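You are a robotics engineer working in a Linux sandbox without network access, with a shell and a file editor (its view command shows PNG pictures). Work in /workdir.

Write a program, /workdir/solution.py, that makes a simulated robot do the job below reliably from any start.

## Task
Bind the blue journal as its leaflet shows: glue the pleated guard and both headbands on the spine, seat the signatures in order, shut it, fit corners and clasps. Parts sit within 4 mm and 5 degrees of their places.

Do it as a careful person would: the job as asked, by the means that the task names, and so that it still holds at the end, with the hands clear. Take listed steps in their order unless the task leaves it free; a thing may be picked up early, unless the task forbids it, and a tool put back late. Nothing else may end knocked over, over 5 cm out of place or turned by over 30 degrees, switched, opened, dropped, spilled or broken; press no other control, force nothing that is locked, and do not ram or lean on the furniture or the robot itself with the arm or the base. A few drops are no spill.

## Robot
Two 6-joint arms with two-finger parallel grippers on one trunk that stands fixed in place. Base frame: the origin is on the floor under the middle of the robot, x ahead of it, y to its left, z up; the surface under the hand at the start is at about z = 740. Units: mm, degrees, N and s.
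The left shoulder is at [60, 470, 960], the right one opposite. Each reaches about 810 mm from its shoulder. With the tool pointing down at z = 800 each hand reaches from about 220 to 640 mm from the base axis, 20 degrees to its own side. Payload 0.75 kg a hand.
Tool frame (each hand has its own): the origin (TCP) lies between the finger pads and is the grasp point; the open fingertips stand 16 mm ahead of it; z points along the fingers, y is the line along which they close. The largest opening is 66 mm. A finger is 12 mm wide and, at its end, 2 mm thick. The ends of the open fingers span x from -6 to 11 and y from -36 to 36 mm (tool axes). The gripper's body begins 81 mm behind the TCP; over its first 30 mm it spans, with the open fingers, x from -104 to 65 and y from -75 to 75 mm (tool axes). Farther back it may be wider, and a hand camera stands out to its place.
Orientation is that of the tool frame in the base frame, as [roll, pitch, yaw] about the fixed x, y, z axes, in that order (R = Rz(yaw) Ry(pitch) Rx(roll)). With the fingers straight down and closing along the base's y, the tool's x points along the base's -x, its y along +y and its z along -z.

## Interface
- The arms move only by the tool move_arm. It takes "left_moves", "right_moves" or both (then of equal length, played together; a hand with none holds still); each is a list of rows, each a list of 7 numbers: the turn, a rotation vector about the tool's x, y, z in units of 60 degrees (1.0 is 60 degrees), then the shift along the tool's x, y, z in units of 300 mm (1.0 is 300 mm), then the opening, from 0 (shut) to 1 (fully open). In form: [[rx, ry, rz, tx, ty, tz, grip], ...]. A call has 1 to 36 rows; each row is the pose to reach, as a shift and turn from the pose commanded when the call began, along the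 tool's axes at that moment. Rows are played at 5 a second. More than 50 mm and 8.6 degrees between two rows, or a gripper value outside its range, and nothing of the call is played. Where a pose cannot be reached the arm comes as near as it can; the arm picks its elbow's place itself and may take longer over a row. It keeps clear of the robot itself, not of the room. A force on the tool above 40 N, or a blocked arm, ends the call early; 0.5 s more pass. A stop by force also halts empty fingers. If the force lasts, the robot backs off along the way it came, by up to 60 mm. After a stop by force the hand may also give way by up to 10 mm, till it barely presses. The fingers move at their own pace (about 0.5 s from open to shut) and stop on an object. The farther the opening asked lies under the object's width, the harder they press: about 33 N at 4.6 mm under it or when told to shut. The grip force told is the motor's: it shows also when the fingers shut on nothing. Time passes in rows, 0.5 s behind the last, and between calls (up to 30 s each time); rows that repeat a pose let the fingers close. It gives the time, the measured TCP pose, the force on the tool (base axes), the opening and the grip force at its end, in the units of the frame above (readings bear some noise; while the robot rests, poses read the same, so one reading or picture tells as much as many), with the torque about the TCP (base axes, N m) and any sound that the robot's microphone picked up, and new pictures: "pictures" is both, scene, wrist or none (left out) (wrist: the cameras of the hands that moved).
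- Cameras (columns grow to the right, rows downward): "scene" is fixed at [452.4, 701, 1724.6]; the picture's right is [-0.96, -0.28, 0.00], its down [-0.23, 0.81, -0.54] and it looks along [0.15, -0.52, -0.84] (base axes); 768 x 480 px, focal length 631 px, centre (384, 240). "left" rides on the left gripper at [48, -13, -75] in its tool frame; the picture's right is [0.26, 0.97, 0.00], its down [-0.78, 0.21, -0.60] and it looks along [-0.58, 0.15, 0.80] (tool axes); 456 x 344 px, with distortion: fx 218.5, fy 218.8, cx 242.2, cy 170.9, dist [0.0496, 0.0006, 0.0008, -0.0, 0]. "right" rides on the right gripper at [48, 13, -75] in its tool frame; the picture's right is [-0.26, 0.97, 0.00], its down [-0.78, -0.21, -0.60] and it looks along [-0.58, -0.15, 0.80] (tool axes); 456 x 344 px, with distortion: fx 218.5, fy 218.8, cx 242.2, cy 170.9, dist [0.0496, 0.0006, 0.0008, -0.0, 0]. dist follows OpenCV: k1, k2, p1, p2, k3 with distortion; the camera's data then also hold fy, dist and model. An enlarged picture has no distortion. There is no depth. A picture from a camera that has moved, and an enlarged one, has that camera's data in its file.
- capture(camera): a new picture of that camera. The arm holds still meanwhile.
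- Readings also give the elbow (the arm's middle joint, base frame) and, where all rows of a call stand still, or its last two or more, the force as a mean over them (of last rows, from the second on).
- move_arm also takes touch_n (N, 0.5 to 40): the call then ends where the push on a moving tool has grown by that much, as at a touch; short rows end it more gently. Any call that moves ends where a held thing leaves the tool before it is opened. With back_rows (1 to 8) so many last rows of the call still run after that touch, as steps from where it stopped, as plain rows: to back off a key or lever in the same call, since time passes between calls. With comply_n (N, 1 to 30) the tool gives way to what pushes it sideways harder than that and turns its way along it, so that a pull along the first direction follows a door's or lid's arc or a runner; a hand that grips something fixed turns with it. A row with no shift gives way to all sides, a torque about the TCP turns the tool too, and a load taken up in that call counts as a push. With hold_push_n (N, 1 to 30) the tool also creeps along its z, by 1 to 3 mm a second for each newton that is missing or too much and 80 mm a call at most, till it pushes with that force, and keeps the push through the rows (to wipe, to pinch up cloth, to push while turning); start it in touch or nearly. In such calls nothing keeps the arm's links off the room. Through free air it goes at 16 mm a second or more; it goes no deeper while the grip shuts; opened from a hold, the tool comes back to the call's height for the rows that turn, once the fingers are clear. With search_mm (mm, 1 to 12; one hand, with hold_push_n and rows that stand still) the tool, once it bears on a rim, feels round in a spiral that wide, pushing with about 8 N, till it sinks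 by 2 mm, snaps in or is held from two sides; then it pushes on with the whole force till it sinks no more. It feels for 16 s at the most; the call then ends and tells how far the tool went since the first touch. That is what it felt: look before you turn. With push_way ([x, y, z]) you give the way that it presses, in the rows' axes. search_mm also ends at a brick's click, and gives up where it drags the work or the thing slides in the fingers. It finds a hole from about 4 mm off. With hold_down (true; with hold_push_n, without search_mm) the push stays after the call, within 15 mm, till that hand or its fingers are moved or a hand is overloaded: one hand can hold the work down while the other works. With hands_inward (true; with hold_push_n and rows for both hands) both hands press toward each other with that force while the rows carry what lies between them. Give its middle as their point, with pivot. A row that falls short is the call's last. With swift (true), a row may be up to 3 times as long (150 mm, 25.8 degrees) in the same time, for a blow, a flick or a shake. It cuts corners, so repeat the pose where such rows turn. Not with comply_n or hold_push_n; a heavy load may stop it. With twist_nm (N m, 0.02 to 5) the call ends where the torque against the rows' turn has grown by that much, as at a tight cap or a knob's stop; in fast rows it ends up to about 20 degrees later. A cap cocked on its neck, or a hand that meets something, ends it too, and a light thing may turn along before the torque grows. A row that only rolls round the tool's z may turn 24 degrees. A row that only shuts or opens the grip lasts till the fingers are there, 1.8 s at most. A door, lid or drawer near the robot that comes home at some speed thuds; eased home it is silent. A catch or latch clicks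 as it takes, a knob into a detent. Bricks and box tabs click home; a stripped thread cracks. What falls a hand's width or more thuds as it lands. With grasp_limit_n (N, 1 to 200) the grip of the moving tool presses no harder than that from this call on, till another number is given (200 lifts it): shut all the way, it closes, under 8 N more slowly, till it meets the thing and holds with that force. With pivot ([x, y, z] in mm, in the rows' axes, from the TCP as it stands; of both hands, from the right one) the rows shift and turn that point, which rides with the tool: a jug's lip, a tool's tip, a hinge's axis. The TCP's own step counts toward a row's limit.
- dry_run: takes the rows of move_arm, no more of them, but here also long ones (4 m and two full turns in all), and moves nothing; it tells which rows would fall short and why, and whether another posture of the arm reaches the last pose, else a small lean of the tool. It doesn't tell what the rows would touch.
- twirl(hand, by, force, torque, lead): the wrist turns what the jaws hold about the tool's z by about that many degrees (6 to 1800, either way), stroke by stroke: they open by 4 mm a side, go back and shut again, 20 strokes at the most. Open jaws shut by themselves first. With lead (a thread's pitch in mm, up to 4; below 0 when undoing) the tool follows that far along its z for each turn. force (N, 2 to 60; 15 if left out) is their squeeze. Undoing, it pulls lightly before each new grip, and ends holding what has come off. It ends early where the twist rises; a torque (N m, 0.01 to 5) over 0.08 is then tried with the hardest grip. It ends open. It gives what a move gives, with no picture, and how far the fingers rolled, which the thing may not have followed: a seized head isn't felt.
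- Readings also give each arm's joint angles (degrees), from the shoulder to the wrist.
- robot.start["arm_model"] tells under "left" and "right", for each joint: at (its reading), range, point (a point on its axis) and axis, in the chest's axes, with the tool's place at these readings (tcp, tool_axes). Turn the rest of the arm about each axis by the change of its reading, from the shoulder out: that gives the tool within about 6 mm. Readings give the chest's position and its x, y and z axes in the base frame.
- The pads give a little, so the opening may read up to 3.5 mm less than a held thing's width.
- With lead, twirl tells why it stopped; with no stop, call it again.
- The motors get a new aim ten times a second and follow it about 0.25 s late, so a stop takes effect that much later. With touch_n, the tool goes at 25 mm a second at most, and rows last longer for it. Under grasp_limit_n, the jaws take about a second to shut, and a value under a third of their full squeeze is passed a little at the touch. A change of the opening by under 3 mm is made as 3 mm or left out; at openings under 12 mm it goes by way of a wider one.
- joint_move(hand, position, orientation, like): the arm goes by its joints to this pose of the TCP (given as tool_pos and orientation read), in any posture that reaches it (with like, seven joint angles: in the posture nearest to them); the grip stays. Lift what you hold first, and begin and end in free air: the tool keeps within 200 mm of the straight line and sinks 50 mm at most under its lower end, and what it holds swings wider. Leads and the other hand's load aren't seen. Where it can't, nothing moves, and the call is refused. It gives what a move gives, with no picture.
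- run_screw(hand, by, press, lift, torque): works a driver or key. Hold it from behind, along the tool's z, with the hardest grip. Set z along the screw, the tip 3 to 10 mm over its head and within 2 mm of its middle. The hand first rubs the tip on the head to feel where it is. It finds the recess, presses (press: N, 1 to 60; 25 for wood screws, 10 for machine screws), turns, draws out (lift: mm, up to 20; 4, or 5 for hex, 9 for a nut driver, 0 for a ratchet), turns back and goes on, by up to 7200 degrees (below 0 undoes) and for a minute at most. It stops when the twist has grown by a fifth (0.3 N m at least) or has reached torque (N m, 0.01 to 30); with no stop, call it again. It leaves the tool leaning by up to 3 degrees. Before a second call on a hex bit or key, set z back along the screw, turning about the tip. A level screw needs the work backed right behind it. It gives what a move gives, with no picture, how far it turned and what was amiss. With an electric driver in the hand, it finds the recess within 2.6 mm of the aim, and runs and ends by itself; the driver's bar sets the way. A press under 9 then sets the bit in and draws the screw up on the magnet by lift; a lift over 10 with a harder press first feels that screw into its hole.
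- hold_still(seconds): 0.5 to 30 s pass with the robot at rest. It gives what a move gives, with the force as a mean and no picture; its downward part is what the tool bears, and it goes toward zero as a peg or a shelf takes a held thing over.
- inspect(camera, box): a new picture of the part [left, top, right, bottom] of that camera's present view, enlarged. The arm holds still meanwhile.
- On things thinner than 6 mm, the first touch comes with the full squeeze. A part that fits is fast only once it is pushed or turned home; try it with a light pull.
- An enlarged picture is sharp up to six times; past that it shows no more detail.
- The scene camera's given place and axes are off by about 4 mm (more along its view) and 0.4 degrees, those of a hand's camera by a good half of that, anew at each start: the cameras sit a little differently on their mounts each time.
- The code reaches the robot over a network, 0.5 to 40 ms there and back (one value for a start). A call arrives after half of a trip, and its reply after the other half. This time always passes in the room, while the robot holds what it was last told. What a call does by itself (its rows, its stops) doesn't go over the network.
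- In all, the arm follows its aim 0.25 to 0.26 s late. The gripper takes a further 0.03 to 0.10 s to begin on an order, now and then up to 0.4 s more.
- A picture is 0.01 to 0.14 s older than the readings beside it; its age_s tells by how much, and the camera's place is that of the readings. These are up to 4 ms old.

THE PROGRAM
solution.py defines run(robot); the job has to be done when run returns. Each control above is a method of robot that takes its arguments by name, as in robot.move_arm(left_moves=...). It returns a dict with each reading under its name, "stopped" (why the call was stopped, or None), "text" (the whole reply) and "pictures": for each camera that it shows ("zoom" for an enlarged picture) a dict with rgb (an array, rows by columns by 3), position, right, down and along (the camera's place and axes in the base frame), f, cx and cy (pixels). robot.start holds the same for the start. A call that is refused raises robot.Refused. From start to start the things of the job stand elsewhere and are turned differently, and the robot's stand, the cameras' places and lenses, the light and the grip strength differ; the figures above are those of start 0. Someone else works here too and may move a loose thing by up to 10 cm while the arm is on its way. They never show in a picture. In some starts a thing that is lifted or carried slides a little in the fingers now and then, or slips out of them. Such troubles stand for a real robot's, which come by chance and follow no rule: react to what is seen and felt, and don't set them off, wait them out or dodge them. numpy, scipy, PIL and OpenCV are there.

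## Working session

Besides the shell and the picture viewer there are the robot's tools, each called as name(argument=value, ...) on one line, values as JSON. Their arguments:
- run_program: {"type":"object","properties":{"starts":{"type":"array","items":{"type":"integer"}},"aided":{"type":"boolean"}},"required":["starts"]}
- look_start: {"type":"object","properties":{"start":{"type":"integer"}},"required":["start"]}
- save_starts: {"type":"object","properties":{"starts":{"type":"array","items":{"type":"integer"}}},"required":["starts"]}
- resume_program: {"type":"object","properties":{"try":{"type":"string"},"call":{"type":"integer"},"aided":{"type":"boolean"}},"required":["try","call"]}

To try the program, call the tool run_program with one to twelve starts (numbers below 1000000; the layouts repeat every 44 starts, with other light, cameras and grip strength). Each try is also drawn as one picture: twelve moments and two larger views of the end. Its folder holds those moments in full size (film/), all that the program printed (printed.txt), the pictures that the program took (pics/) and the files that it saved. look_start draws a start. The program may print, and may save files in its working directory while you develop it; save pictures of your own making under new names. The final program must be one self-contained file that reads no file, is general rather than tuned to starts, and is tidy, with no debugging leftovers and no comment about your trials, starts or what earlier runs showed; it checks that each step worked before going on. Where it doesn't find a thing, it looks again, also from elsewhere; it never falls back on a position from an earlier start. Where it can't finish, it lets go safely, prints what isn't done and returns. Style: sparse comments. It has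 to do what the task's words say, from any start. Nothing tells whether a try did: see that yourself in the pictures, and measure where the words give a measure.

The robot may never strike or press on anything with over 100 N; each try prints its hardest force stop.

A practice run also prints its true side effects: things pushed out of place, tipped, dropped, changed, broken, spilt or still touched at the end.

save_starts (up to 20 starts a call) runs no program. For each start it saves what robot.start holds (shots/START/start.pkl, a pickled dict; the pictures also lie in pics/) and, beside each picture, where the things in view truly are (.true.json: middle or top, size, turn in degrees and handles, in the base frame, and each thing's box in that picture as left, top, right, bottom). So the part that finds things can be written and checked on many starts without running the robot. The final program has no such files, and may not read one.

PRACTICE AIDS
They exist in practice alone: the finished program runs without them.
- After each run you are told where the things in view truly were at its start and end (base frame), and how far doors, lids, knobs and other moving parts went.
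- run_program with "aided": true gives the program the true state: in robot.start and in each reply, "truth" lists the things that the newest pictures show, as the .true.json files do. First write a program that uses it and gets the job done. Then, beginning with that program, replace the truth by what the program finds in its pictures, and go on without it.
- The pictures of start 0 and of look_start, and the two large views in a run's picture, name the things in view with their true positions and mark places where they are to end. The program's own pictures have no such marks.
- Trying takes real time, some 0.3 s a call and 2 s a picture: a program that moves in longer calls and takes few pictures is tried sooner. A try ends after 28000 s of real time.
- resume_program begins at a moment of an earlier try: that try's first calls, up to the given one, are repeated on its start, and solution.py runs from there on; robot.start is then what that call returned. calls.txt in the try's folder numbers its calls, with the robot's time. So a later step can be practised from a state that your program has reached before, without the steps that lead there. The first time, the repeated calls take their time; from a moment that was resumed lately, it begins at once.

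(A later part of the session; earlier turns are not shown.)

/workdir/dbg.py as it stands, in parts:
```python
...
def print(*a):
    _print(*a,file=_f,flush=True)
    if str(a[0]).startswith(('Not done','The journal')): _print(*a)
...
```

resume_program(try="072_start1142", call=810, aided=true)

```text
start 1142: the program ran to its end; ended at 985 s after 4 calls; force stops 0; side effects: signature is still touched; picture: runs/074_start1142/film.png
truly, at the start (base frame, mm): pleated guard middle [477.0, -70.0, 757.0], turned -88.0 degrees; striped headband middle [278.0, -211.0, 744.0], turned -97.0 degrees; red tabbed signature middle [442.0, 389.0, 800.0], turned -90.0 degrees; yellow tabbed signature middle [442.0, 313.0, 800.0], turned -90.0 degrees; green tabbed signature middle [442.0, 465.0, 800.0], turned -90.0 degrees; blue tabbed signature middle [442.0, 351.0, 800.0], turned -90.0 degrees; purple tabbed signature middle [442.0, 427.0, 800.0], turned -90.0 degrees; brass corner middle [391.0, -170.0, 776.0], turned -90.0 degrees; brass corner middle [323.0, -170.0, 776.0], turned 90.0 degrees; brass corner middle [391.0, -230.0, 776.0], turned -90.0 degrees; brass corner middle [323.0, -230.0, 776.0], turned 90.0 degrees; brass clasp middle [357.0, -85.0, 760.0], turned -86.0 degrees; brass clasp middle [307.0, -85.0, 760.0], turned -95.0 degrees; case back board middle [452.0, 36.0, 772.0], turned to -0.0 degrees (shut 90.0, open 0.0); nozzle glue bottle middle [517.0, -220.0, 813.0], turned -90.0 degrees; case front board middle [452.0, 194.0, 772.0], turned to -0.0 degrees (shut 90.0, open 0.0)
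truly, at the end (base frame, mm): pleated guard middle [367.0, -2.0, 783.0], turned -89.0 degrees; striped headband middle [448.0, 0.0, 782.0], turned 91.0 degrees; striped headband middle [286.0, -2.0, 787.0], turned 91.0 degrees; red tabbed signature middle [366.0, 12.0, 829.0], turned -89.0 degrees; yellow tabbed signature middle [366.0, 5.0, 829.0], turned -89.0 degrees; green tabbed signature middle [366.0, -4.0, 852.0], turned -89.0 degrees; blue tabbed signature middle [356.0, 235.0, 800.0], turned -90.0 degrees; purple tabbed signature middle [357.0, 308.0, 800.0], turned -90.0 degrees; brass corner middle [307.0, -287.0, 776.0], turned -90.0 degrees; brass corner middle [238.0, -287.0, 776.0], turned 90.0 degrees; brass corner middle [307.0, -347.0, 776.0], turned -90.0 degrees; brass corner middle [238.0, -347.0, 776.0], turned 90.0 degrees; brass clasp middle [272.0, -202.0, 760.0], turned -86.0 degrees; brass clasp middle [222.0, -202.0, 760.0], turned -95.0 degrees; blue journal case middle [367.0, -1.0, 772.0], turned -89.0 degrees; case back board middle [368.0, -80.0, 772.0], turned to -0.0 degrees (shut 90.0, open 0.0)
truly, parts that move: case back board turns from 90 (shut) to 0 (open) degrees: -0 at the start, -0.2 to -0 on the way, -0 at the end; case front board turns from 90 (shut) to 0 (open) degrees: -0 at the start, -0 to -0 on the way, 0 at the end
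scene {'name': 'pleated guard', 'centre': [367.0, -2.0, 783.0], 'yaw': -89.0, 'tilt': 0}
scene {'name': 'striped headband', 'centre': [448.0, 0.0, 782.0], 'yaw': 91.0, 'tilt': 0}
scene {'name': 'blue journal case', 'centre': [367.0, -1.0, 772.0], 'yaw': -89.0, 'tilt': 0}
scene {'name': 'case back board', 'centre': [368.0, -80.0, 772.0], 'pivot': [367.0, -24.0, 774.0]}
left {'name': 'pleated guard', 'centre': [367.0, -2.0, 783.0], 'yaw': -89.0, 'tilt': 0}
left {'name': 'striped headband', 'centre': [448.0, 0.0, 782.0], 'yaw': 91.0, 'tilt': 0}
left {'name': 'blue journal case', 'centre': [367.0, -1.0, 772.0], 'yaw': -89.0, 'tilt': 0}
left {'name': 'case back board', 'centre': [368.0, -80.0, 772.0], 'pivot': [367.0, -24.0, 774.0]}
right {'name': 'pleated guard', 'centre': [367.0, -2.0, 783.0], 'yaw': -89.0, 'tilt': 0}
right {'name': 'striped headband', 'centre': [448.0, 0.0, 782.0], 'yaw': 91.0, 'tilt': 0}
right {'name': 'striped headband', 'centre': [286.0, -2.0, 787.0], 'yaw': 91.0, 'tilt': 1}
right {'name': 'blue journal case', 'centre': [367.0, -1.0, 772.0], 'yaw': -89.0, 'tilt': 0}
right {'name': 'case back board', 'centre': [368.0, -80.0, 772.0], 'pivot': [367.0, -24.0, 774.0]}
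```

```bash
cd /workdir && sed -n '540,680p' runs/072_start1142/calls.txt | awk '{printf "%s:%s:%s ", $1,$2,substr($4,1,1)} END{print ""}'; echo; ./lg 1142 '.' 220 '^== 5' '^== 6'; sed -n '605,656p' runs/073_start1142/calls.txt | awk '{printf "%s:%s:%s ", $1,$2,substr($4,1,1)} END{print ""}'; ls runs/074_start1142 runs/074_start1142/pics | tail -20
```

```text
540:681.6:j 541:682.9:m 542:683.7:j 543:684.4:j 544:685.2:j 545:685.9:j 546:686.7:j 547:687.4:j 548:688.1:j 549:688.9:j 550:689.6:j 551:690.4:j 552:691.1:j 553:691.9:j 554:692.6:j 555:693.3:j 556:694.1:j 557:694.8:j 558:695.6:j 559:696.7:m 560:699.5:m 561:699.5:i 562:699.7:i 563:704.5:m 564:708.6:m 565:712.2:m 566:715.7:m 567:715.7:i 568:715.9:i 569:717.5:m 570:718.7:m 571:719.4:j 572:719.5:i 573:719.6:i 574:721.2:m 575:722.0:j 576:722.8:j 577:723.5:j 578:725.5:m 579:727.2:m 580:730.6:m 581:733.6:m 582:733.6:i 583:733.7:i 584:733.8:i 585:733.9:i 586:735.9:m 587:737.1:m 588:737.8:j 589:737.9:i 590:738.0:i 591:738.0:i 592:738.2:i 593:740.5:m 594:741.2:j 595:742.0:j 596:743.3:m 597:744.1:j 598:744.9:j 599:746.2:m 600:747.0:j 601:747.7:j 602:748.5:j 603:749.2:j 604:750.0:j 605:750.7:j 606:751.5:j 607:752.2:j 608:753.5:m 609:755.3:m 610:758.1:m 611:758.2:i 612:758.3:i 613:758.4:i 614:758.6:i 615:761.8:m 616:766.9:m 617:766.9:i 618:767.0:i 619:769.0:m 620:770.1:m 621:770.9:j 622:771.7:j 623:771.7:i 624:771.8:i 625:773.8:m 626:774.6:j 627:775.3:j 628:776.1:j 629:778.0:m 630:779.8:m 631:782.9:m 632:787.5:m 633:787.6:i 634:787.7:i 635:787.8:i 636:787.9:i 637:790.1:m 638:791.2:m 639:792.0:j 640:792.0:i 641:792.1:i 642:792.2:i 643:792.3:i 644:794.4:m 645:795.2:j 646:795.9:j 647:796.7:j 648:797.4:j 649:798.2:j 650:798.9:j 651:799.7:j 652:800.4:j 653:801.2:j 654:801.9:j 655:803.3:m 656:805.0:m 657:807.0:m 658:807.0:i 659:807.2:i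 660:807.2:i 661:807.4:i 662:809.5:m 663:814.0:m 664:817.8:m 665:821.5:m 666:821.5:i 667:821.7:i 668:821.7:i 669:822.7:i 670:825.6:m 671:827.1:m 672:831.6:m 673:835.8:m 674:839.8:m 675:843.7:m 676:847.2:m 677:847.2:i 678:847.3:i 679:849.0:m 680:850.1:m 

605:740.5:i 606:743.8:m 607:748.0:m 608:748.1:i 609:748.5:i 610:750.3:m 611:751.5:m 612:752.2:j 613:753.0:j 614:753.0:i 615:753.1:i 616:754.9:m 617:755.6:j 618:756.4:j 619:757.1:j 620:759.1:m 621:760.8:m 622:763.9:m 623:767.2:m 624:770.3:m 625:770.3:i 626:770.5:i 627:770.5:i 628:770.6:i 629:773.6:m 630:774.7:m 631:775.5:j 632:775.5:i 633:775.6:i 634:775.7:i 635:775.8:i 636:778.1:m 637:778.9:j 638:779.6:j 639:781.0:m 640:781.7:j 641:782.5:j 642:783.3:j 643:784.0:j 644:784.8:j 645:785.5:j 646:786.2:j 647:787.0:j 648:788.3:m 649:790.1:m 650:792.1:m 651:792.2:i 652:792.3:i 653:792.3:i 654:792.5:i 655:794.8:m 656:799.5:m 
runs/074_start1142:
calls.txt
film
film.png
pics
printed.txt
solution.py
z.png

runs/074_start1142/pics:
866_scene.json
866_scene.png
867_zoom.json
867_zoom.png
868_left.json
868_left.png
869_right.json
869_right.pngsed: can't read /workdir/runs/074_start1142/log.txt: No such file or directory
```

```bash
cd /workdir && sed -n '/^== 5/,/^== 6/p' runs/073_start1142/log.txt | cut -c1-230; cat > solution.py <<'EOF'
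import numpy as np, cv2
def run(robot):
    print({k:v for k,v in robot.start.items() if k.startswith('right') or k=='clock'})
    ims=[]
    for c in ('scene','left','right'):
        r=robot.capture(camera=c)
        for t in r.get('truth',[]):
            if any(w in t['name'] for w in ('band','guard','journal case')): print(c,{k:v for k,v in t.items() if k in('name','centre','yaw','tilt','pivot','box')})
        p=r['pictures'][c];d=np.array([288,-2,785.])-p['position'];u=p['cx']+p['f']*(d@p['right'])/(d@p['along']);v=p['cy']+p['f']*(d@p['down'])/(d@p['along'])
        h,w=p['rgb'].shape[:2];k={'scene':16,'left':10,'right':5}[c];u=np.clip(u,w/k,w-w/k);v=np.clip(v,h/k,h-h/k)
        z=robot.inspect(camera=c,box=[int(u-w/k),int(v-h/k),int(u+w/k),int(v+h/k)])['pictures']['zoom']['rgb'];ims.append(cv2.resize(z,(560,400)))
    cv2.imwrite('z.png',np.hstack(ims)[...,::-1])
EOF
```

```text
== 5 a headband call 605 clock 740 cpu 106
  plan what=headband n=1089.00 cost=4.17 awk=1.47 slants=[5.0 5.0] at=[4.0 0.0 10.0] open=56.00
  loc 179 right 0.54 685 [0.9 1.0 -0.4 0.0 0.0 0.1]
  look180 0.62 | tool [0.4 0.1 0.1 -0.0 -0.1 0.1] | headband 0.60 [0.0 -0.0 0.0 -0.0 0.0 -0.0]
  look182 0.75 | tool [0.3 0.1 -0.4 -0.0 -0.1 0.0] | headband 0.73 [0.1 -0.0 0.0 -0.0 0.0 0.0]
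  take end=[1.3 1.0 1.5 0.5 -0.2 -0.2] gap=35.00 what=headband est=[454.0 -261.3 755.9][-0.0 0.0] true=[456.0 -260.0 756.0]y-30T0
  look186 0.76 | tool [-0.4 -0.2 0.3 0.3 0.3 0.1] | tool [0.0 0.6 0.1 -0.0 0.2 -0.0] | headband 0.62 [-0.3 -0.1 -0.4 0.1 -0.0 0.2] | case 0.79 [-0.6 0.1 0.0 0.0 -0.0 0.1] | pleated guard 0.71 [-0.2 -0.0 0.0 0.1 -0.1 0.1]
  look190 0.75 | tool [-0.5 0.1 -0.5 0.1 0.2 -0.0] | tool [0.1 -0.1 0.0 0.0 0.0 -0.0] | headband 0.70 [0.2 0.0 -0.1 -0.1 0.5 0.0] | case 0.76 [0.1 -0.1 0.0 -0.0 -0.0 -0.0] | pleated guard 0.68 [-0.1 -0.0 -0.0 0.0 -0.0 0.0]
  bring miss=[0.4 0.2 0.6 -0.1 0.2 -0.1] what=headband est=[281.6 -1.5 802.5][0.1 -0.3] true=[284.0 -2.0 803.0]y90T0
  down 18:-0.6,-0.6,-0.5 15:-1.3,-0.8,-1.3 13:-1.4,-0.9,-0.8 10:-1.2,-1.0,-0.4 7:-0.4,-0.1,-0.6 4:0.1,0.1,0.4
  lower miss=[0.1 0.1 4.4 0.1 -0.0 -0.1] what=headband est=[283.6 -1.3 786.5][0.1 -0.1] true=[285.0 -1.0 787.0]y90T0
  down 2:0.1,0.1,4.4
  letgo miss=[-0.9 0.2 4.4 0.1 -0.0 -0.1] age=130.90 what=headband est=[283.6 -1.3 786.5][0.1 -0.1] true=[285.0 -1.0 787.0]y90T0
  opened [-0.3 -0.0 -1.6 -0.2 0.1 -0.1]
  look194 0.78 | tool [0.1 -0.3 0.2 0.2 0.2 0.0] | tool [0.2 0.2 -0.1 0.0 0.2 -0.1] | headband 0.69 [-0.3 0.2 -0.6 -0.2 0.0 0.1] | case 0.78 [0.0 -0.0 0.0 0.0 0.0 -0.0] | pleated guard 0.76 [-0.0 -0.0 0.0 -0.0 0.0 -0.0]
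  fitted share=0.69 mm=1.38 degrees=0.25 what=headband est=[283.3 -1.0 781.6][-0.2 -0.0] true=[285.0 -1.0 782.0]y90T0
== 6 the red signature call 654 clock 792 cpu 113
```

View /workdir/runs/074_start1142/z.png

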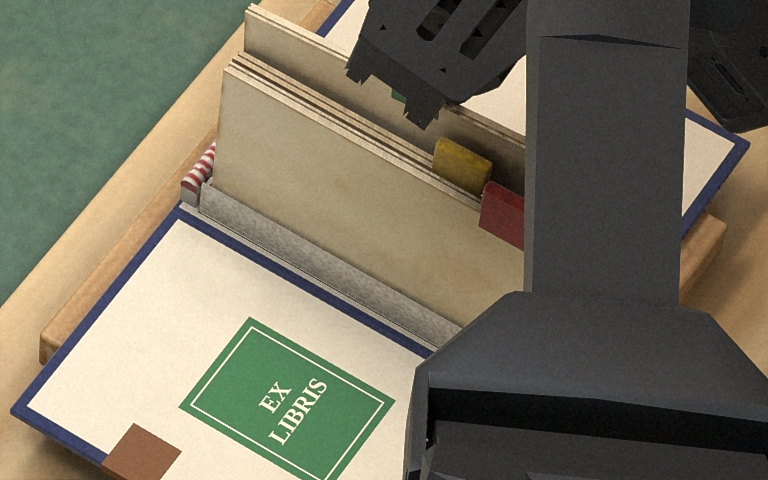

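resume_program(try="072_start1142", call=654, aided=true)

```text
start 1142: the program ran to its end; ended at 802 s after 6 calls; force stops 0; side effects: headband is still touched; picture: runs/075_start1142/film.png
truly, at the start (base frame, mm): pleated guard middle [477.0, -70.0, 757.0], turned -88.0 degrees; striped headband middle [278.0, -211.0, 744.0], turned -97.0 degrees; red tabbed signature middle [442.0, 389.0, 800.0], turned -90.0 degrees; yellow tabbed signature middle [442.0, 313.0, 800.0], turned -90.0 degrees; green tabbed signature middle [442.0, 465.0, 800.0], turned -90.0 degrees; blue tabbed signature middle [442.0, 351.0, 800.0], turned -90.0 degrees; purple tabbed signature middle [442.0, 427.0, 800.0], turned -90.0 degrees; brass corner middle [391.0, -170.0, 776.0], turned -90.0 degrees; brass corner middle [323.0, -170.0, 776.0], turned 90.0 degrees; brass corner middle [391.0, -230.0, 776.0], turned -90.0 degrees; brass corner middle [323.0, -230.0, 776.0], turned 90.0 degrees; brass clasp middle [357.0, -85.0, 760.0], turned -86.0 degrees; brass clasp middle [307.0, -85.0, 760.0], turned -95.0 degrees; case back board middle [452.0, 36.0, 772.0], turned to -0.0 degrees (shut 90.0, open 0.0); nozzle glue bottle middle [517.0, -220.0, 813.0], turned -90.0 degrees; case front board middle [452.0, 194.0, 772.0], turned to -0.0 degrees (shut 90.0, open 0.0)
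truly, at the end (base frame, mm): pleated guard middle [367.0, -2.0, 783.0], turned -90.0 degrees; striped headband middle [448.0, -1.0, 782.0], turned 90.0 degrees; striped headband middle [287.0, -1.0, 787.0], turned 90.0 degrees; red tabbed signature middle [356.0, 273.0, 800.0], turned -90.0 degrees; yellow tabbed signature middle [356.0, 197.0, 800.0], turned -90.0 degrees; green tabbed signature middle [356.0, 349.0, 800.0], turned -90.0 degrees; blue tabbed signature middle [356.0, 235.0, 800.0], turned -90.0 degrees; purple tabbed signature middle [357.0, 308.0, 800.0], turned -90.0 degrees; brass corner middle [238.0, -287.0, 776.0], turned 90.0 degrees; brass corner middle [307.0, -347.0, 776.0], turned -90.0 degrees; brass corner middle [238.0, -347.0, 776.0], turned 90.0 degrees; brass clasp middle [272.0, -202.0, 760.0], turned -86.0 degrees; brass clasp middle [222.0, -202.0, 760.0], turned -95.0 degrees; binding board middle [347.0, -2.0, 767.0], turned -90.0 degrees; blue journal case middle [367.0, -1.0, 772.0], turned -90.0 degrees; case front board middle [367.0, 78.0, 772.0], turned to -0.0 degrees (shut 90.0, open 0.0)
truly, parts that move: case back board turns from 90 (shut) to 0 (open) degrees: -0 at the start, -0.2 to -0 on the way, -0 at the end; case front board turns from 90 (shut) to 0 (open) degrees: -0 at the start, -0 to -0 on the way, -0 at the end
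{'clock': 801.9, 'right_tool_pos': [281.2, -0.8, 800.0], 'right_orientation': [178.9, -6.8, 1.7], 'right_force': [2.5, 7.0, -2.7], 'right_moment': [0.0, -0.02, -0.03], 'right_finger_gap': 35.0, 'right_gripper_force': 27.8, 'right_joint angles': [67.3, 42.7, 0.0, 75.4, -7.7, 60.2, -110.6], 'right_elbow': [155.0, -241.9, 1140.1]}
scene {'name': 'pleated guard', 'centre': [367.0, -2.0, 783.0], 'yaw': -90.0, 'tilt': 0}
scene {'name': 'striped headband', 'centre': [448.0, -1.0, 782.0], 'yaw': 90.0, 'tilt': 0}
scene {'name': 'blue journal case', 'centre': [367.0, -1.0, 772.0], 'yaw': -90.0, 'tilt': 0}
left {'name': 'pleated guard', 'centre': [367.0, -2.0, 783.0], 'yaw': -90.0, 'tilt': 0}
left {'name': 'striped headband', 'centre': [448.0, -1.0, 782.0], 'yaw': 90.0, 'tilt': 0}
left {'name': 'striped headband', 'centre': [287.0, -1.0, 787.0], 'yaw': 90.0, 'tilt': 1}
left {'name': 'blue journal case', 'centre': [367.0, -1.0, 772.0], 'yaw': -90.0, 'tilt': 0}
right {'name': 'pleated guard', 'centre': [367.0, -2.0, 783.0], 'yaw': -90.0, 'tilt': 0}
right {'name': 'striped headband', 'centre': [448.0, -1.0, 782.0], 'yaw': 90.0, 'tilt': 0}
right {'name': 'striped headband', 'centre': [287.0, -1.0, 787.0], 'yaw': 90.0, 'tilt': 1}
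right {'name': 'blue journal case', 'centre': [367.0, -1.0, 772.0], 'yaw': -90.0, 'tilt': 0}
```

View /workdir/runs/075_start1142/z.png

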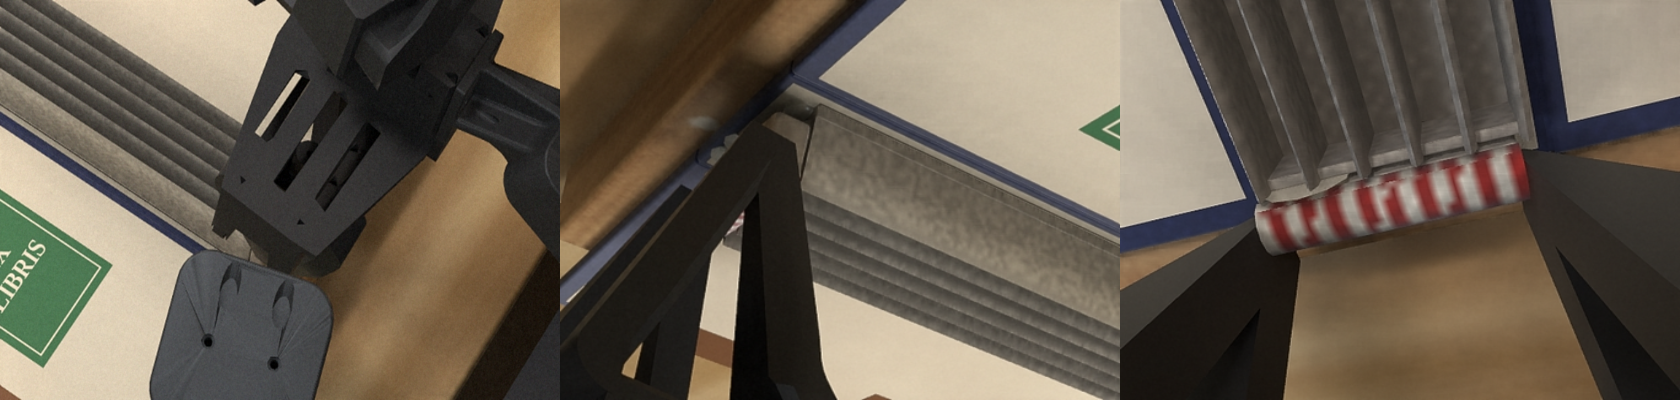

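resume_program(try="072_start1142", call=657, aided=true)

```text
start 1142: the program ran to its end; ended at 807 s after 6 calls; force stops 0; side effects: none; picture: runs/076_start1142/film.png
truly, at the start (base frame, mm): pleated guard middle [477.0, -70.0, 757.0], turned -88.0 degrees; striped headband middle [278.0, -211.0, 744.0], turned -97.0 degrees; red tabbed signature middle [442.0, 389.0, 800.0], turned -90.0 degrees; yellow tabbed signature middle [442.0, 313.0, 800.0], turned -90.0 degrees; green tabbed signature middle [442.0, 465.0, 800.0], turned -90.0 degrees; blue tabbed signature middle [442.0, 351.0, 800.0], turned -90.0 degrees; purple tabbed signature middle [442.0, 427.0, 800.0], turned -90.0 degrees; brass corner middle [391.0, -170.0, 776.0], turned -90.0 degrees; brass corner middle [323.0, -170.0, 776.0], turned 90.0 degrees; brass corner middle [391.0, -230.0, 776.0], turned -90.0 degrees; brass corner middle [323.0, -230.0, 776.0], turned 90.0 degrees; brass clasp middle [357.0, -85.0, 760.0], turned -86.0 degrees; brass clasp middle [307.0, -85.0, 760.0], turned -95.0 degrees; case back board middle [452.0, 36.0, 772.0], turned to -0.0 degrees (shut 90.0, open 0.0); nozzle glue bottle middle [517.0, -220.0, 813.0], turned -90.0 degrees; case front board middle [452.0, 194.0, 772.0], turned to -0.0 degrees (shut 90.0, open 0.0)
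truly, at the end (base frame, mm): pleated guard middle [367.0, -2.0, 783.0], turned -90.0 degrees; striped headband middle [448.0, -1.0, 782.0], turned 90.0 degrees; striped headband middle [287.0, -1.0, 787.0], turned 90.0 degrees; red tabbed signature middle [356.0, 273.0, 800.0], turned -90.0 degrees; yellow tabbed signature middle [356.0, 197.0, 800.0], turned -90.0 degrees; green tabbed signature middle [356.0, 349.0, 800.0], turned -90.0 degrees; blue tabbed signature middle [356.0, 235.0, 800.0], turned -90.0 degrees; purple tabbed signature middle [357.0, 308.0, 800.0], turned -90.0 degrees; brass corner middle [307.0, -287.0, 776.0], turned -90.0 degrees; brass corner middle [238.0, -287.0, 776.0], turned 90.0 degrees; brass corner middle [307.0, -347.0, 776.0], turned -90.0 degrees; brass corner middle [238.0, -347.0, 776.0], turned 90.0 degrees; brass clasp middle [272.0, -202.0, 760.0], turned -86.0 degrees; brass clasp middle [222.0, -202.0, 760.0], turned -95.0 degrees; blue journal case middle [367.0, -1.0, 772.0], turned -90.0 degrees; binding board middle [347.0, -2.0, 767.0], turned -90.0 degrees
truly, parts that move: case back board turns from 90 (shut) to 0 (open) degrees: -0 at the start, -0 to -0 on the way, -0 at the end; case front board turns from 90 (shut) to 0 (open) degrees: -0 at the start, -0 to -0 on the way, 0 at the end
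{'clock': 807.0, 'right_tool_pos': [283.7, -3.1, 840.4], 'right_orientation': [178.6, -6.7, 1.3], 'right_force': [0.0, -0.1, -3.7], 'right_moment': [0.14, -0.09, 0.01], 'right_finger_gap': 48.0, 'right_gripper_force': 0.0, 'right_joint angles': [67.0, 39.1, 0.0, 73.8, -7.4, 65.8, -111.3], 'right_elbow': [152.0, -252.9, 1155.1]}
scene {'name': 'pleated guard', 'centre': [367.0, -2.0, 783.0], 'yaw': -90.0, 'tilt': 0}
scene {'name': 'striped headband', 'centre': [448.0, -1.0, 782.0], 'yaw': 90.0, 'tilt': 0}
scene {'name': 'striped headband', 'centre': [287.0, -1.0, 787.0], 'yaw': 90.0, 'tilt': 1}
scene {'name': 'blue journal case', 'centre': [367.0, -1.0, 772.0], 'yaw': -90.0, 'tilt': 0}
left {'name': 'pleated guard', 'centre': [367.0, -2.0, 783.0], 'yaw': -90.0, 'tilt': 0}
left {'name': 'striped headband', 'centre': [448.0, -1.0, 782.0], 'yaw': 90.0, 'tilt': 0}
left {'name': 'striped headband', 'centre': [287.0, -1.0, 787.0], 'yaw': 90.0, 'tilt': 1}
left {'name': 'blue journal case', 'centre': [367.0, -1.0, 772.0], 'yaw': -90.0, 'tilt': 0}
right {'name': 'pleated guard', 'centre': [367.0, -2.0, 783.0], 'yaw': -90.0, 'tilt': 0}
right {'name': 'striped headband', 'centre': [448.0, -1.0, 782.0], 'yaw': 90.0, 'tilt': 0}
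right {'name': 'striped headband', 'centre': [287.0, -1.0, 787.0], 'yaw': 90.0, 'tilt': 1}
right {'name': 'blue journal case', 'centre': [367.0, -1.0, 772.0], 'yaw': -90.0, 'tilt': 0}
```

View /workdir/runs/076_start1142/z.png

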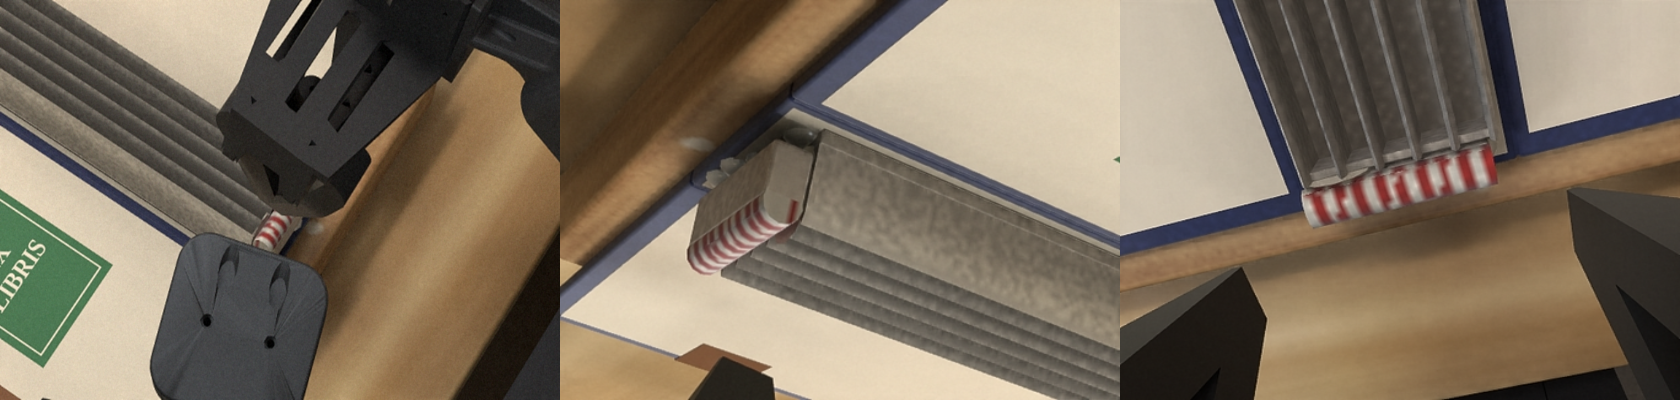

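```bash
cd /workdir && sed -n '425,562p' runs/072_start1142/calls.txt | awk '{printf "%s:%s:%s ", $1,$2,substr($4,1,1)} END{print ""}'; echo; sed -n '/^== 4/,/^== 5/p' runs/073_start1142/log.txt | grep -v look | cut -c1-230; sed -n '451,560p' runs/073_start1142/calls.txt | awk '{printf "%s:%s:%s ", $1,$2,substr($4,1,1)} END{print ""}'
```

```text
425:556.5:i 426:556.5:i 427:556.5:i 428:556.5:i 429:556.7:i 430:556.8:i 431:556.8:i 432:561.4:m 433:566.6:m 434:566.6:i 435:566.8:i 436:568.5:m 437:569.6:m 438:570.4:j 439:570.4:i 440:570.5:i 441:572.5:m 442:573.2:j 443:574.0:j 444:574.8:j 445:577.3:m 446:579.6:m 447:581.8:m 448:586.0:m 449:589.7:m 450:589.7:i 451:589.8:i 452:589.8:i 453:590.0:i 454:591.8:m 455:592.9:m 456:593.7:j 457:593.7:i 458:593.8:i 459:593.8:i 460:594.0:i 461:596.0:m 462:596.8:j 463:597.6:j 464:599.1:m 465:599.9:j 466:600.6:j 467:601.4:j 468:602.1:j 469:603.9:m 470:605.6:m 471:607.1:m 472:608.9:m 473:611.3:m 474:611.3:i 475:611.5:i 476:611.5:i 477:611.5:i 478:611.6:i 479:611.6:i 480:617.1:m 481:620.7:m 482:625.2:m 483:629.4:m 484:629.4:i 485:629.5:i 486:629.5:i 487:629.7:i 488:631.6:m 489:632.8:m 490:633.5:j 491:634.3:j 492:634.3:i 493:634.4:i 494:634.4:i 495:634.6:i 496:636.9:m 497:637.7:j 498:638.4:j 499:640.0:m 500:640.7:j 501:641.5:j 502:643.0:m 503:643.8:j 504:644.6:j 505:645.3:j 506:646.0:j 507:647.8:m 508:649.5:m 509:651.1:m 510:652.8:m 511:655.7:m 512:655.7:i 513:655.9:i 514:655.9:i 515:655.9:i 516:656.0:i 517:656.0:i 518:661.8:m 519:661.8:i 520:662.0:i 521:664.4:m 522:665.1:j 523:666.5:m 524:667.2:j 525:668.0:j 526:668.7:j 527:669.5:j 528:670.2:j 529:671.0:j 530:671.7:j 531:672.5:j 532:673.2:j 533:673.9:j 534:674.7:j 535:675.4:j 536:676.2:j 537:678.1:m 538:680.0:m 539:680.8:j 540:681.6:j 541:682.9:m 542:683.7:j 543:684.4:j 544:685.2:j 545:685.9:j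 546:686.7:j 547:687.4:j 548:688.1:j 549:688.9:j 550:689.6:j 551:690.4:j 552:691.1:j 553:691.9:j 554:692.6:j 555:693.3:j 556:694.1:j 557:694.8:j 558:695.6:j 559:696.7:m 560:699.5:m 561:699.5:i 562:699.7:i 

== 4 a headband call 451 clock 566 cpu 85
  plan what=glue bottle n=1246.00 cost=6.47 awk=5.08 slants=[45.0 25.9] at=[0.0 0.0 70.0] open=54.00
  take end=[0.3 -0.1 0.7 -0.0 0.2 -0.1] gap=32.30 what=bottle est=[429.8 -337.2 812.8][0.0 -0.0] true=[432.0 -337.0 813.0]y-90T0
  bring miss=[-0.3 -0.1 -0.5 -0.1 -0.1 0.0] what=bottle est=[468.5 -19.6 828.9][0.2 25.1] true=[471.0 -20.0 828.0]y148T25
  down 82:0.2,0.7,0.1 95:0.0,-1.0,-0.7
  glue bead=[47.1 53.8] bare=[3.2 3.6 4.6]
  bring miss=[-0.2 -0.5 -0.1 0.2 -0.0 -0.0] what=bottle est=[261.5 -19.7 828.3][-0.2 -25.0] true=[264.0 -20.0 829.0]y-76T25
  down -80:0.3,-1.7,-0.5 -67:0.8,-0.7,0.2
  glue bead=[74.4 110.1] bare=[3.3 4.2 4.6]
  down 37:-0.9,0.3,-0.6 34:-0.7,0.2,-0.3 32:-0.8,0.4,-0.5 29:-0.2,0.6,0.2 26:0.1,1.3,-0.2 23:0.7,0.3,1.1 20:-1.0,0.3,-0.7 18:-1.0,-0.4,-1.3 15:-0.4,-0.3,0.4 12:-0.0,-0.4,0.3 9:0.1,-0.4,-0.0 6:0.6,-0.2,0.8 4:0.2,-0.4,-1.1 1:-0.2,-0
  lower miss=[-0.0 -0.1 0.9 0.2 0.2 0.0] what=bottle est=[429.1 -336.9 812.8][0.2 0.0] true=[432.0 -337.0 813.0]y-90T0
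  opened [1.1 -0.5 -2.3 -0.0 -0.6 0.3]
  plan what=headband n=536.00 cost=8.53 awk=3.52 slants=[20.0 20.0] at=[-4.0 0.0 13.0] open=56.00
  plan what=headband n=538.00 cost=8.53 awk=2.56 slants=[20.0 20.0] at=[-4.0 0.0 13.0] open=56.00
  take end=[1.5 -0.5 1.0 0.1 -0.2 -0.0] gap=35.00 what=headband est=[361.9 -97.5 781.7][-0.0 -0.2] true=[364.0 -97.0 782.0]y90T0
  bring miss=[-0.1 -0.1 -1.1 0.1 -0.0 -0.1] what=headband est=[447.5 -1.5 804.3][-0.1 -0.0] true=[450.0 -1.0 805.0]y-90T0
  down 18:0.5,0.2,0.4 15:0.9,0.2,0.3 13:-0.4,0.1,-0.2 10:-0.3,-0.2,0.1 7:-0.3,-0.7,-1.2 4:0.2,0.3,0.8
  lower miss=[0.2 0.3 4.8 -0.1 0.1 0.1] what=headband est=[445.7 -1.4 787.0][-0.1 0.0] true=[447.0 -1.0 787.0]y-90T0
  down 2:0.2,0.3,4.8
  letgo miss=[0.8 0.2 4.8 -0.1 0.1 0.1] age=115.90 what=headband est=[445.7 -1.4 787.0][-0.1 0.0] true=[447.0 -1.0 787.0]y-90T0
  opened [-0.4 -0.4 -1.9 -0.2 -0.1 -0.2]
  fitted share=0.69 mm=1.21 degrees=0.58 what=headband est=[446.1 -1.3 781.7][-0.2 0.1] true=[448.0 -2.0 782.0]y-90T0
== 5 a headband call 605 clock 740 cpu 106
451:566.2:i 452:571.1:m 453:574.8:m 454:578.0:m 455:578.0:i 456:578.1:i 457:579.9:m 458:581.0:m 459:581.8:j 460:581.8:i 461:582.0:i 462:583.8:m 463:584.5:j 464:585.3:j 465:586.0:j 466:588.8:m 467:591.1:m 468:593.3:m 469:597.7:m 470:601.6:m 471:601.7:i 472:601.8:i 473:601.8:i 474:602.0:i 475:603.9:m 476:605.1:m 477:605.8:j 478:605.9:i 479:606.0:i 480:606.0:i 481:606.2:i 482:608.4:m 483:609.1:j 484:609.9:j 485:610.6:j 486:611.4:j 487:613.1:m 488:614.9:m 489:616.4:m 490:618.2:m 491:620.6:m 492:620.6:i 493:620.8:i 494:620.8:i 495:620.9:i 496:620.9:i 497:621.0:i 498:626.6:m 499:630.2:m 500:634.7:m 501:638.8:m 502:638.8:i 503:638.9:i 504:639.0:i 505:639.1:i 506:641.1:m 507:642.3:m 508:643.0:j 509:643.8:j 510:643.8:i 511:643.9:i 512:643.9:i 513:644.1:i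 514:646.3:m 515:647.1:j 516:647.8:j 517:648.6:j 518:649.3:j 519:651.1:m 520:652.8:m 521:654.3:m 522:656.1:m 523:658.7:m 524:658.7:i 525:658.9:i 526:658.9:i 527:659.0:i 528:659.1:i 529:659.1:i 530:663.7:m 531:663.7:i 532:663.9:i 533:665.9:m 534:666.6:j 535:668.0:m 536:668.7:j 537:669.5:j 538:670.2:j 539:671.0:j 540:671.7:j 541:672.5:j 542:673.2:j 543:674.0:j 544:674.7:j 545:675.5:j 546:676.2:j 547:677.0:j 548:677.7:j 549:678.5:j 550:679.2:j 551:680.0:j 552:680.7:j 553:682.0:m 554:684.8:m 555:684.8:i 556:685.0:i 557:689.8:m 558:693.6:m 559:693.7:i 560:693.8:i 
```

resume_program(try="072_start1142", call=509, aided=true)

```text
start 1142: the program ran to its end; ended at 651 s after 6 calls; force stops 0; side effects: nozzle glue is still touched; picture: runs/077_start1142/film.png
truly, at the start (base frame, mm): pleated guard middle [477.0, -70.0, 757.0], turned -88.0 degrees; striped headband middle [278.0, -211.0, 744.0], turned -97.0 degrees; red tabbed signature middle [442.0, 389.0, 800.0], turned -90.0 degrees; yellow tabbed signature middle [442.0, 313.0, 800.0], turned -90.0 degrees; green tabbed signature middle [442.0, 465.0, 800.0], turned -90.0 degrees; blue tabbed signature middle [442.0, 351.0, 800.0], turned -90.0 degrees; purple tabbed signature middle [442.0, 427.0, 800.0], turned -90.0 degrees; brass corner middle [391.0, -170.0, 776.0], turned -90.0 degrees; brass corner middle [323.0, -170.0, 776.0], turned 90.0 degrees; brass corner middle [391.0, -230.0, 776.0], turned -90.0 degrees; brass corner middle [323.0, -230.0, 776.0], turned 90.0 degrees; brass clasp middle [357.0, -85.0, 760.0], turned -86.0 degrees; brass clasp middle [307.0, -85.0, 760.0], turned -95.0 degrees; case back board middle [452.0, 36.0, 772.0], turned to -0.0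 degrees (shut 90.0, open 0.0); nozzle glue bottle middle [517.0, -220.0, 813.0], turned -90.0 degrees; case front board middle [452.0, 194.0, 772.0], turned to -0.0 degrees (shut 90.0, open 0.0)
truly, at the end (base frame, mm): pleated guard middle [367.0, -2.0, 783.0], turned -90.0 degrees; striped headband middle [364.0, -96.0, 782.0], turned 90.0 degrees; red tabbed signature middle [356.0, 273.0, 800.0], turned -90.0 degrees; yellow tabbed signature middle [356.0, 197.0, 800.0], turned -90.0 degrees; green tabbed signature middle [356.0, 349.0, 800.0], turned -90.0 degrees; blue tabbed signature middle [356.0, 235.0, 800.0], turned -90.0 degrees; purple tabbed signature middle [357.0, 308.0, 800.0], turned -90.0 degrees; brass corner middle [307.0, -287.0, 776.0], turned -90.0 degrees; brass corner middle [238.0, -287.0, 776.0], turned 90.0 degrees; brass corner middle [307.0, -347.0, 776.0], turned -90.0 degrees; brass corner middle [238.0, -347.0, 776.0], turned 90.0 degrees; brass clasp middle [272.0, -202.0, 760.0], turned -86.0 degrees; brass clasp middle [222.0, -202.0, 760.0], turned -95.0 degrees; nozzle glue bottle middle [264.0, 11.0, 843.0], turned -47.0 degrees; blue journal case middle [367.0, -1.0, 772.0], turned -90.0 degrees; binding board middle [347.0, -2.0, 767.0], turned -90.0 degrees
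truly, parts that move: case back board turns from 90 (shut) to 0 (open) degrees: -0 at the start, -0.2 to -0 on the way, -0 at the end; case front board turns from 90 (shut) to 0 (open) degrees: -0 at the start, -0 to -0 on the way, -0 at the end
{'clock': 651.1, 'right_tool_pos': [257.1, 7.4, 866.7], 'right_orientation': [-174.1, 19.3, -9.2], 'right_force': [0.0, -0.4, -4.7], 'right_moment': [0.17, -0.03, -0.1], 'right_finger_gap': 32.3, 'right_gripper_force': 12.8, 'right_joint angles': [60.0, 38.7, 0.0, 71.3, 21.1, 72.4, -116.8], 'right_elbow': [177.0, -266.9, 1157.1], "right joints allow a turn about the tool's z of": [290.0, -50.0]}
scene {'name': 'pleated guard', 'centre': [367.0, -2.0, 783.0], 'yaw': -90.0, 'tilt': 0}
scene {'name': 'striped headband', 'centre': [364.0, -96.0, 782.0], 'yaw': 90.0, 'tilt': 0}
scene {'name': 'blue journal case', 'centre': [367.0, -1.0, 772.0], 'yaw': -90.0, 'tilt': 0}
left {'name': 'pleated guard', 'centre': [367.0, -2.0, 783.0], 'yaw': -90.0, 'tilt': 0}
left {'name': 'striped headband', 'centre': [364.0, -96.0, 782.0], 'yaw': 90.0, 'tilt': 0}
left {'name': 'blue journal case', 'centre': [367.0, -1.0, 772.0], 'yaw': -90.0, 'tilt': 0}
right {'name': 'pleated guard', 'centre': [367.0, -2.0, 783.0], 'yaw': -90.0, 'tilt': 0}
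right {'name': 'striped headband', 'centre': [364.0, -96.0, 782.0], 'yaw': 90.0, 'tilt': 0}
right {'name': 'blue journal case', 'centre': [367.0, -1.0, 772.0], 'yaw': -90.0, 'tilt': 0}
```

resume_program(try="072_start1142", call=510, aided=true)

```text
start 1142: the program ran to its end; ended at 653 s after 6 calls; force stops 0; side effects: nozzle glue is still touched; picture: runs/078_start1142/film.png
truly, at the start (base frame, mm): pleated guard middle [477.0, -70.0, 757.0], turned -88.0 degrees; striped headband middle [278.0, -211.0, 744.0], turned -97.0 degrees; red tabbed signature middle [442.0, 389.0, 800.0], turned -90.0 degrees; yellow tabbed signature middle [442.0, 313.0, 800.0], turned -90.0 degrees; green tabbed signature middle [442.0, 465.0, 800.0], turned -90.0 degrees; blue tabbed signature middle [442.0, 351.0, 800.0], turned -90.0 degrees; purple tabbed signature middle [442.0, 427.0, 800.0], turned -90.0 degrees; brass corner middle [391.0, -170.0, 776.0], turned -90.0 degrees; brass corner middle [323.0, -170.0, 776.0], turned 90.0 degrees; brass corner middle [391.0, -230.0, 776.0], turned -90.0 degrees; brass corner middle [323.0, -230.0, 776.0], turned 90.0 degrees; brass clasp middle [357.0, -85.0, 760.0], turned -86.0 degrees; brass clasp middle [307.0, -85.0, 760.0], turned -95.0 degrees; case back board middle [452.0, 36.0, 772.0], turned to -0.0 degrees (shut 90.0, open 0.0); nozzle glue bottle middle [517.0, -220.0, 813.0], turned -90.0 degrees; case front board middle [452.0, 194.0, 772.0], turned to -0.0 degrees (shut 90.0, open 0.0)
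truly, at the end (base frame, mm): pleated guard middle [367.0, -2.0, 783.0], turned -90.0 degrees; striped headband middle [364.0, -96.0, 782.0], turned 90.0 degrees; striped headband middle [387.0, -261.0, 756.0], turned 0.0 degrees; red tabbed signature middle [356.0, 273.0, 800.0], turned -90.0 degrees; yellow tabbed signature middle [356.0, 197.0, 800.0], turned -90.0 degrees; green tabbed signature middle [356.0, 349.0, 800.0], turned -90.0 degrees; blue tabbed signature middle [356.0, 235.0, 800.0], turned -90.0 degrees; purple tabbed signature middle [357.0, 308.0, 800.0], turned -90.0 degrees; brass corner middle [307.0, -287.0, 776.0], turned -90.0 degrees; brass corner middle [238.0, -287.0, 776.0], turned 90.0 degrees; brass corner middle [307.0, -347.0, 776.0], turned -90.0 degrees; brass corner middle [238.0, -347.0, 776.0], turned 90.0 degrees; brass clasp middle [272.0, -202.0, 760.0], turned -86.0 degrees; brass clasp middle [222.0, -202.0, 760.0], turned -95.0 degrees; nozzle glue bottle middle [264.0, -37.0, 856.0], turned -48.0 degrees; blue journal case middle [367.0, -1.0, 772.0], turned -90.0 degrees
truly, parts that move: case back board turns from 90 (shut) to 0 (open) degrees: -0 at the start, -0 to -0 on the way, -0 at the end; case front board turns from 90 (shut) to 0 (open) degrees: -0 at the start, -0 to -0 on the way, -0 at the end
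{'clock': 652.8, 'right_tool_pos': [257.2, -41.5, 880.6], 'right_orientation': [-173.8, 19.5, -9.3], 'right_force': [4.5, 6.4, -2.2], 'right_moment': [-0.14, 0.06, 0.05], 'right_finger_gap': 32.3, 'right_gripper_force': 12.8, 'right_joint angles': [56.8, 29.6, 0.0, 84.7, 21.8, 69.2, -121.2], 'right_elbow': [169.0, -302.9, 1191.1], "right joints allow a turn about the tool's z of": [290.0, -50.0]}
scene {'name': 'pleated guard', 'centre': [367.0, -2.0, 783.0], 'yaw': -90.0, 'tilt': 0}
scene {'name': 'striped headband', 'centre': [364.0, -96.0, 782.0], 'yaw': 90.0, 'tilt': 0}
scene {'name': 'blue journal case', 'centre': [367.0, -1.0, 772.0], 'yaw': -90.0, 'tilt': 0}
left {'name': 'pleated guard', 'centre': [367.0, -2.0, 783.0], 'yaw': -90.0, 'tilt': 0}
left {'name': 'striped headband', 'centre': [364.0, -96.0, 782.0], 'yaw': 90.0, 'tilt': 0}
left {'name': 'striped headband', 'centre': [387.0, -261.0, 756.0], 'yaw': 0.0, 'tilt': 0}
left {'name': 'blue journal case', 'centre': [367.0, -1.0, 772.0], 'yaw': -90.0, 'tilt': 0}
right {'name': 'pleated guard', 'centre': [367.0, -2.0, 783.0], 'yaw': -90.0, 'tilt': 0}
right {'name': 'striped headband', 'centre': [364.0, -96.0, 782.0], 'yaw': 90.0, 'tilt': 0}
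right {'name': 'striped headband', 'centre': [387.0, -261.0, 756.0], 'yaw': 0.0, 'tilt': 0}
right {'name': 'blue journal case', 'centre': [367.0, -1.0, 772.0], 'yaw': -90.0, 'tilt': 0}
```

```bash
cd /workdir && python3 -c "
import cv2,numpy as np
cv2.imwrite('v/m.png',np.vstack([cv2.imread(f'runs/0{n}_start1142/z.png') for n in (77,78)]))"
```

```text
(no output)
```

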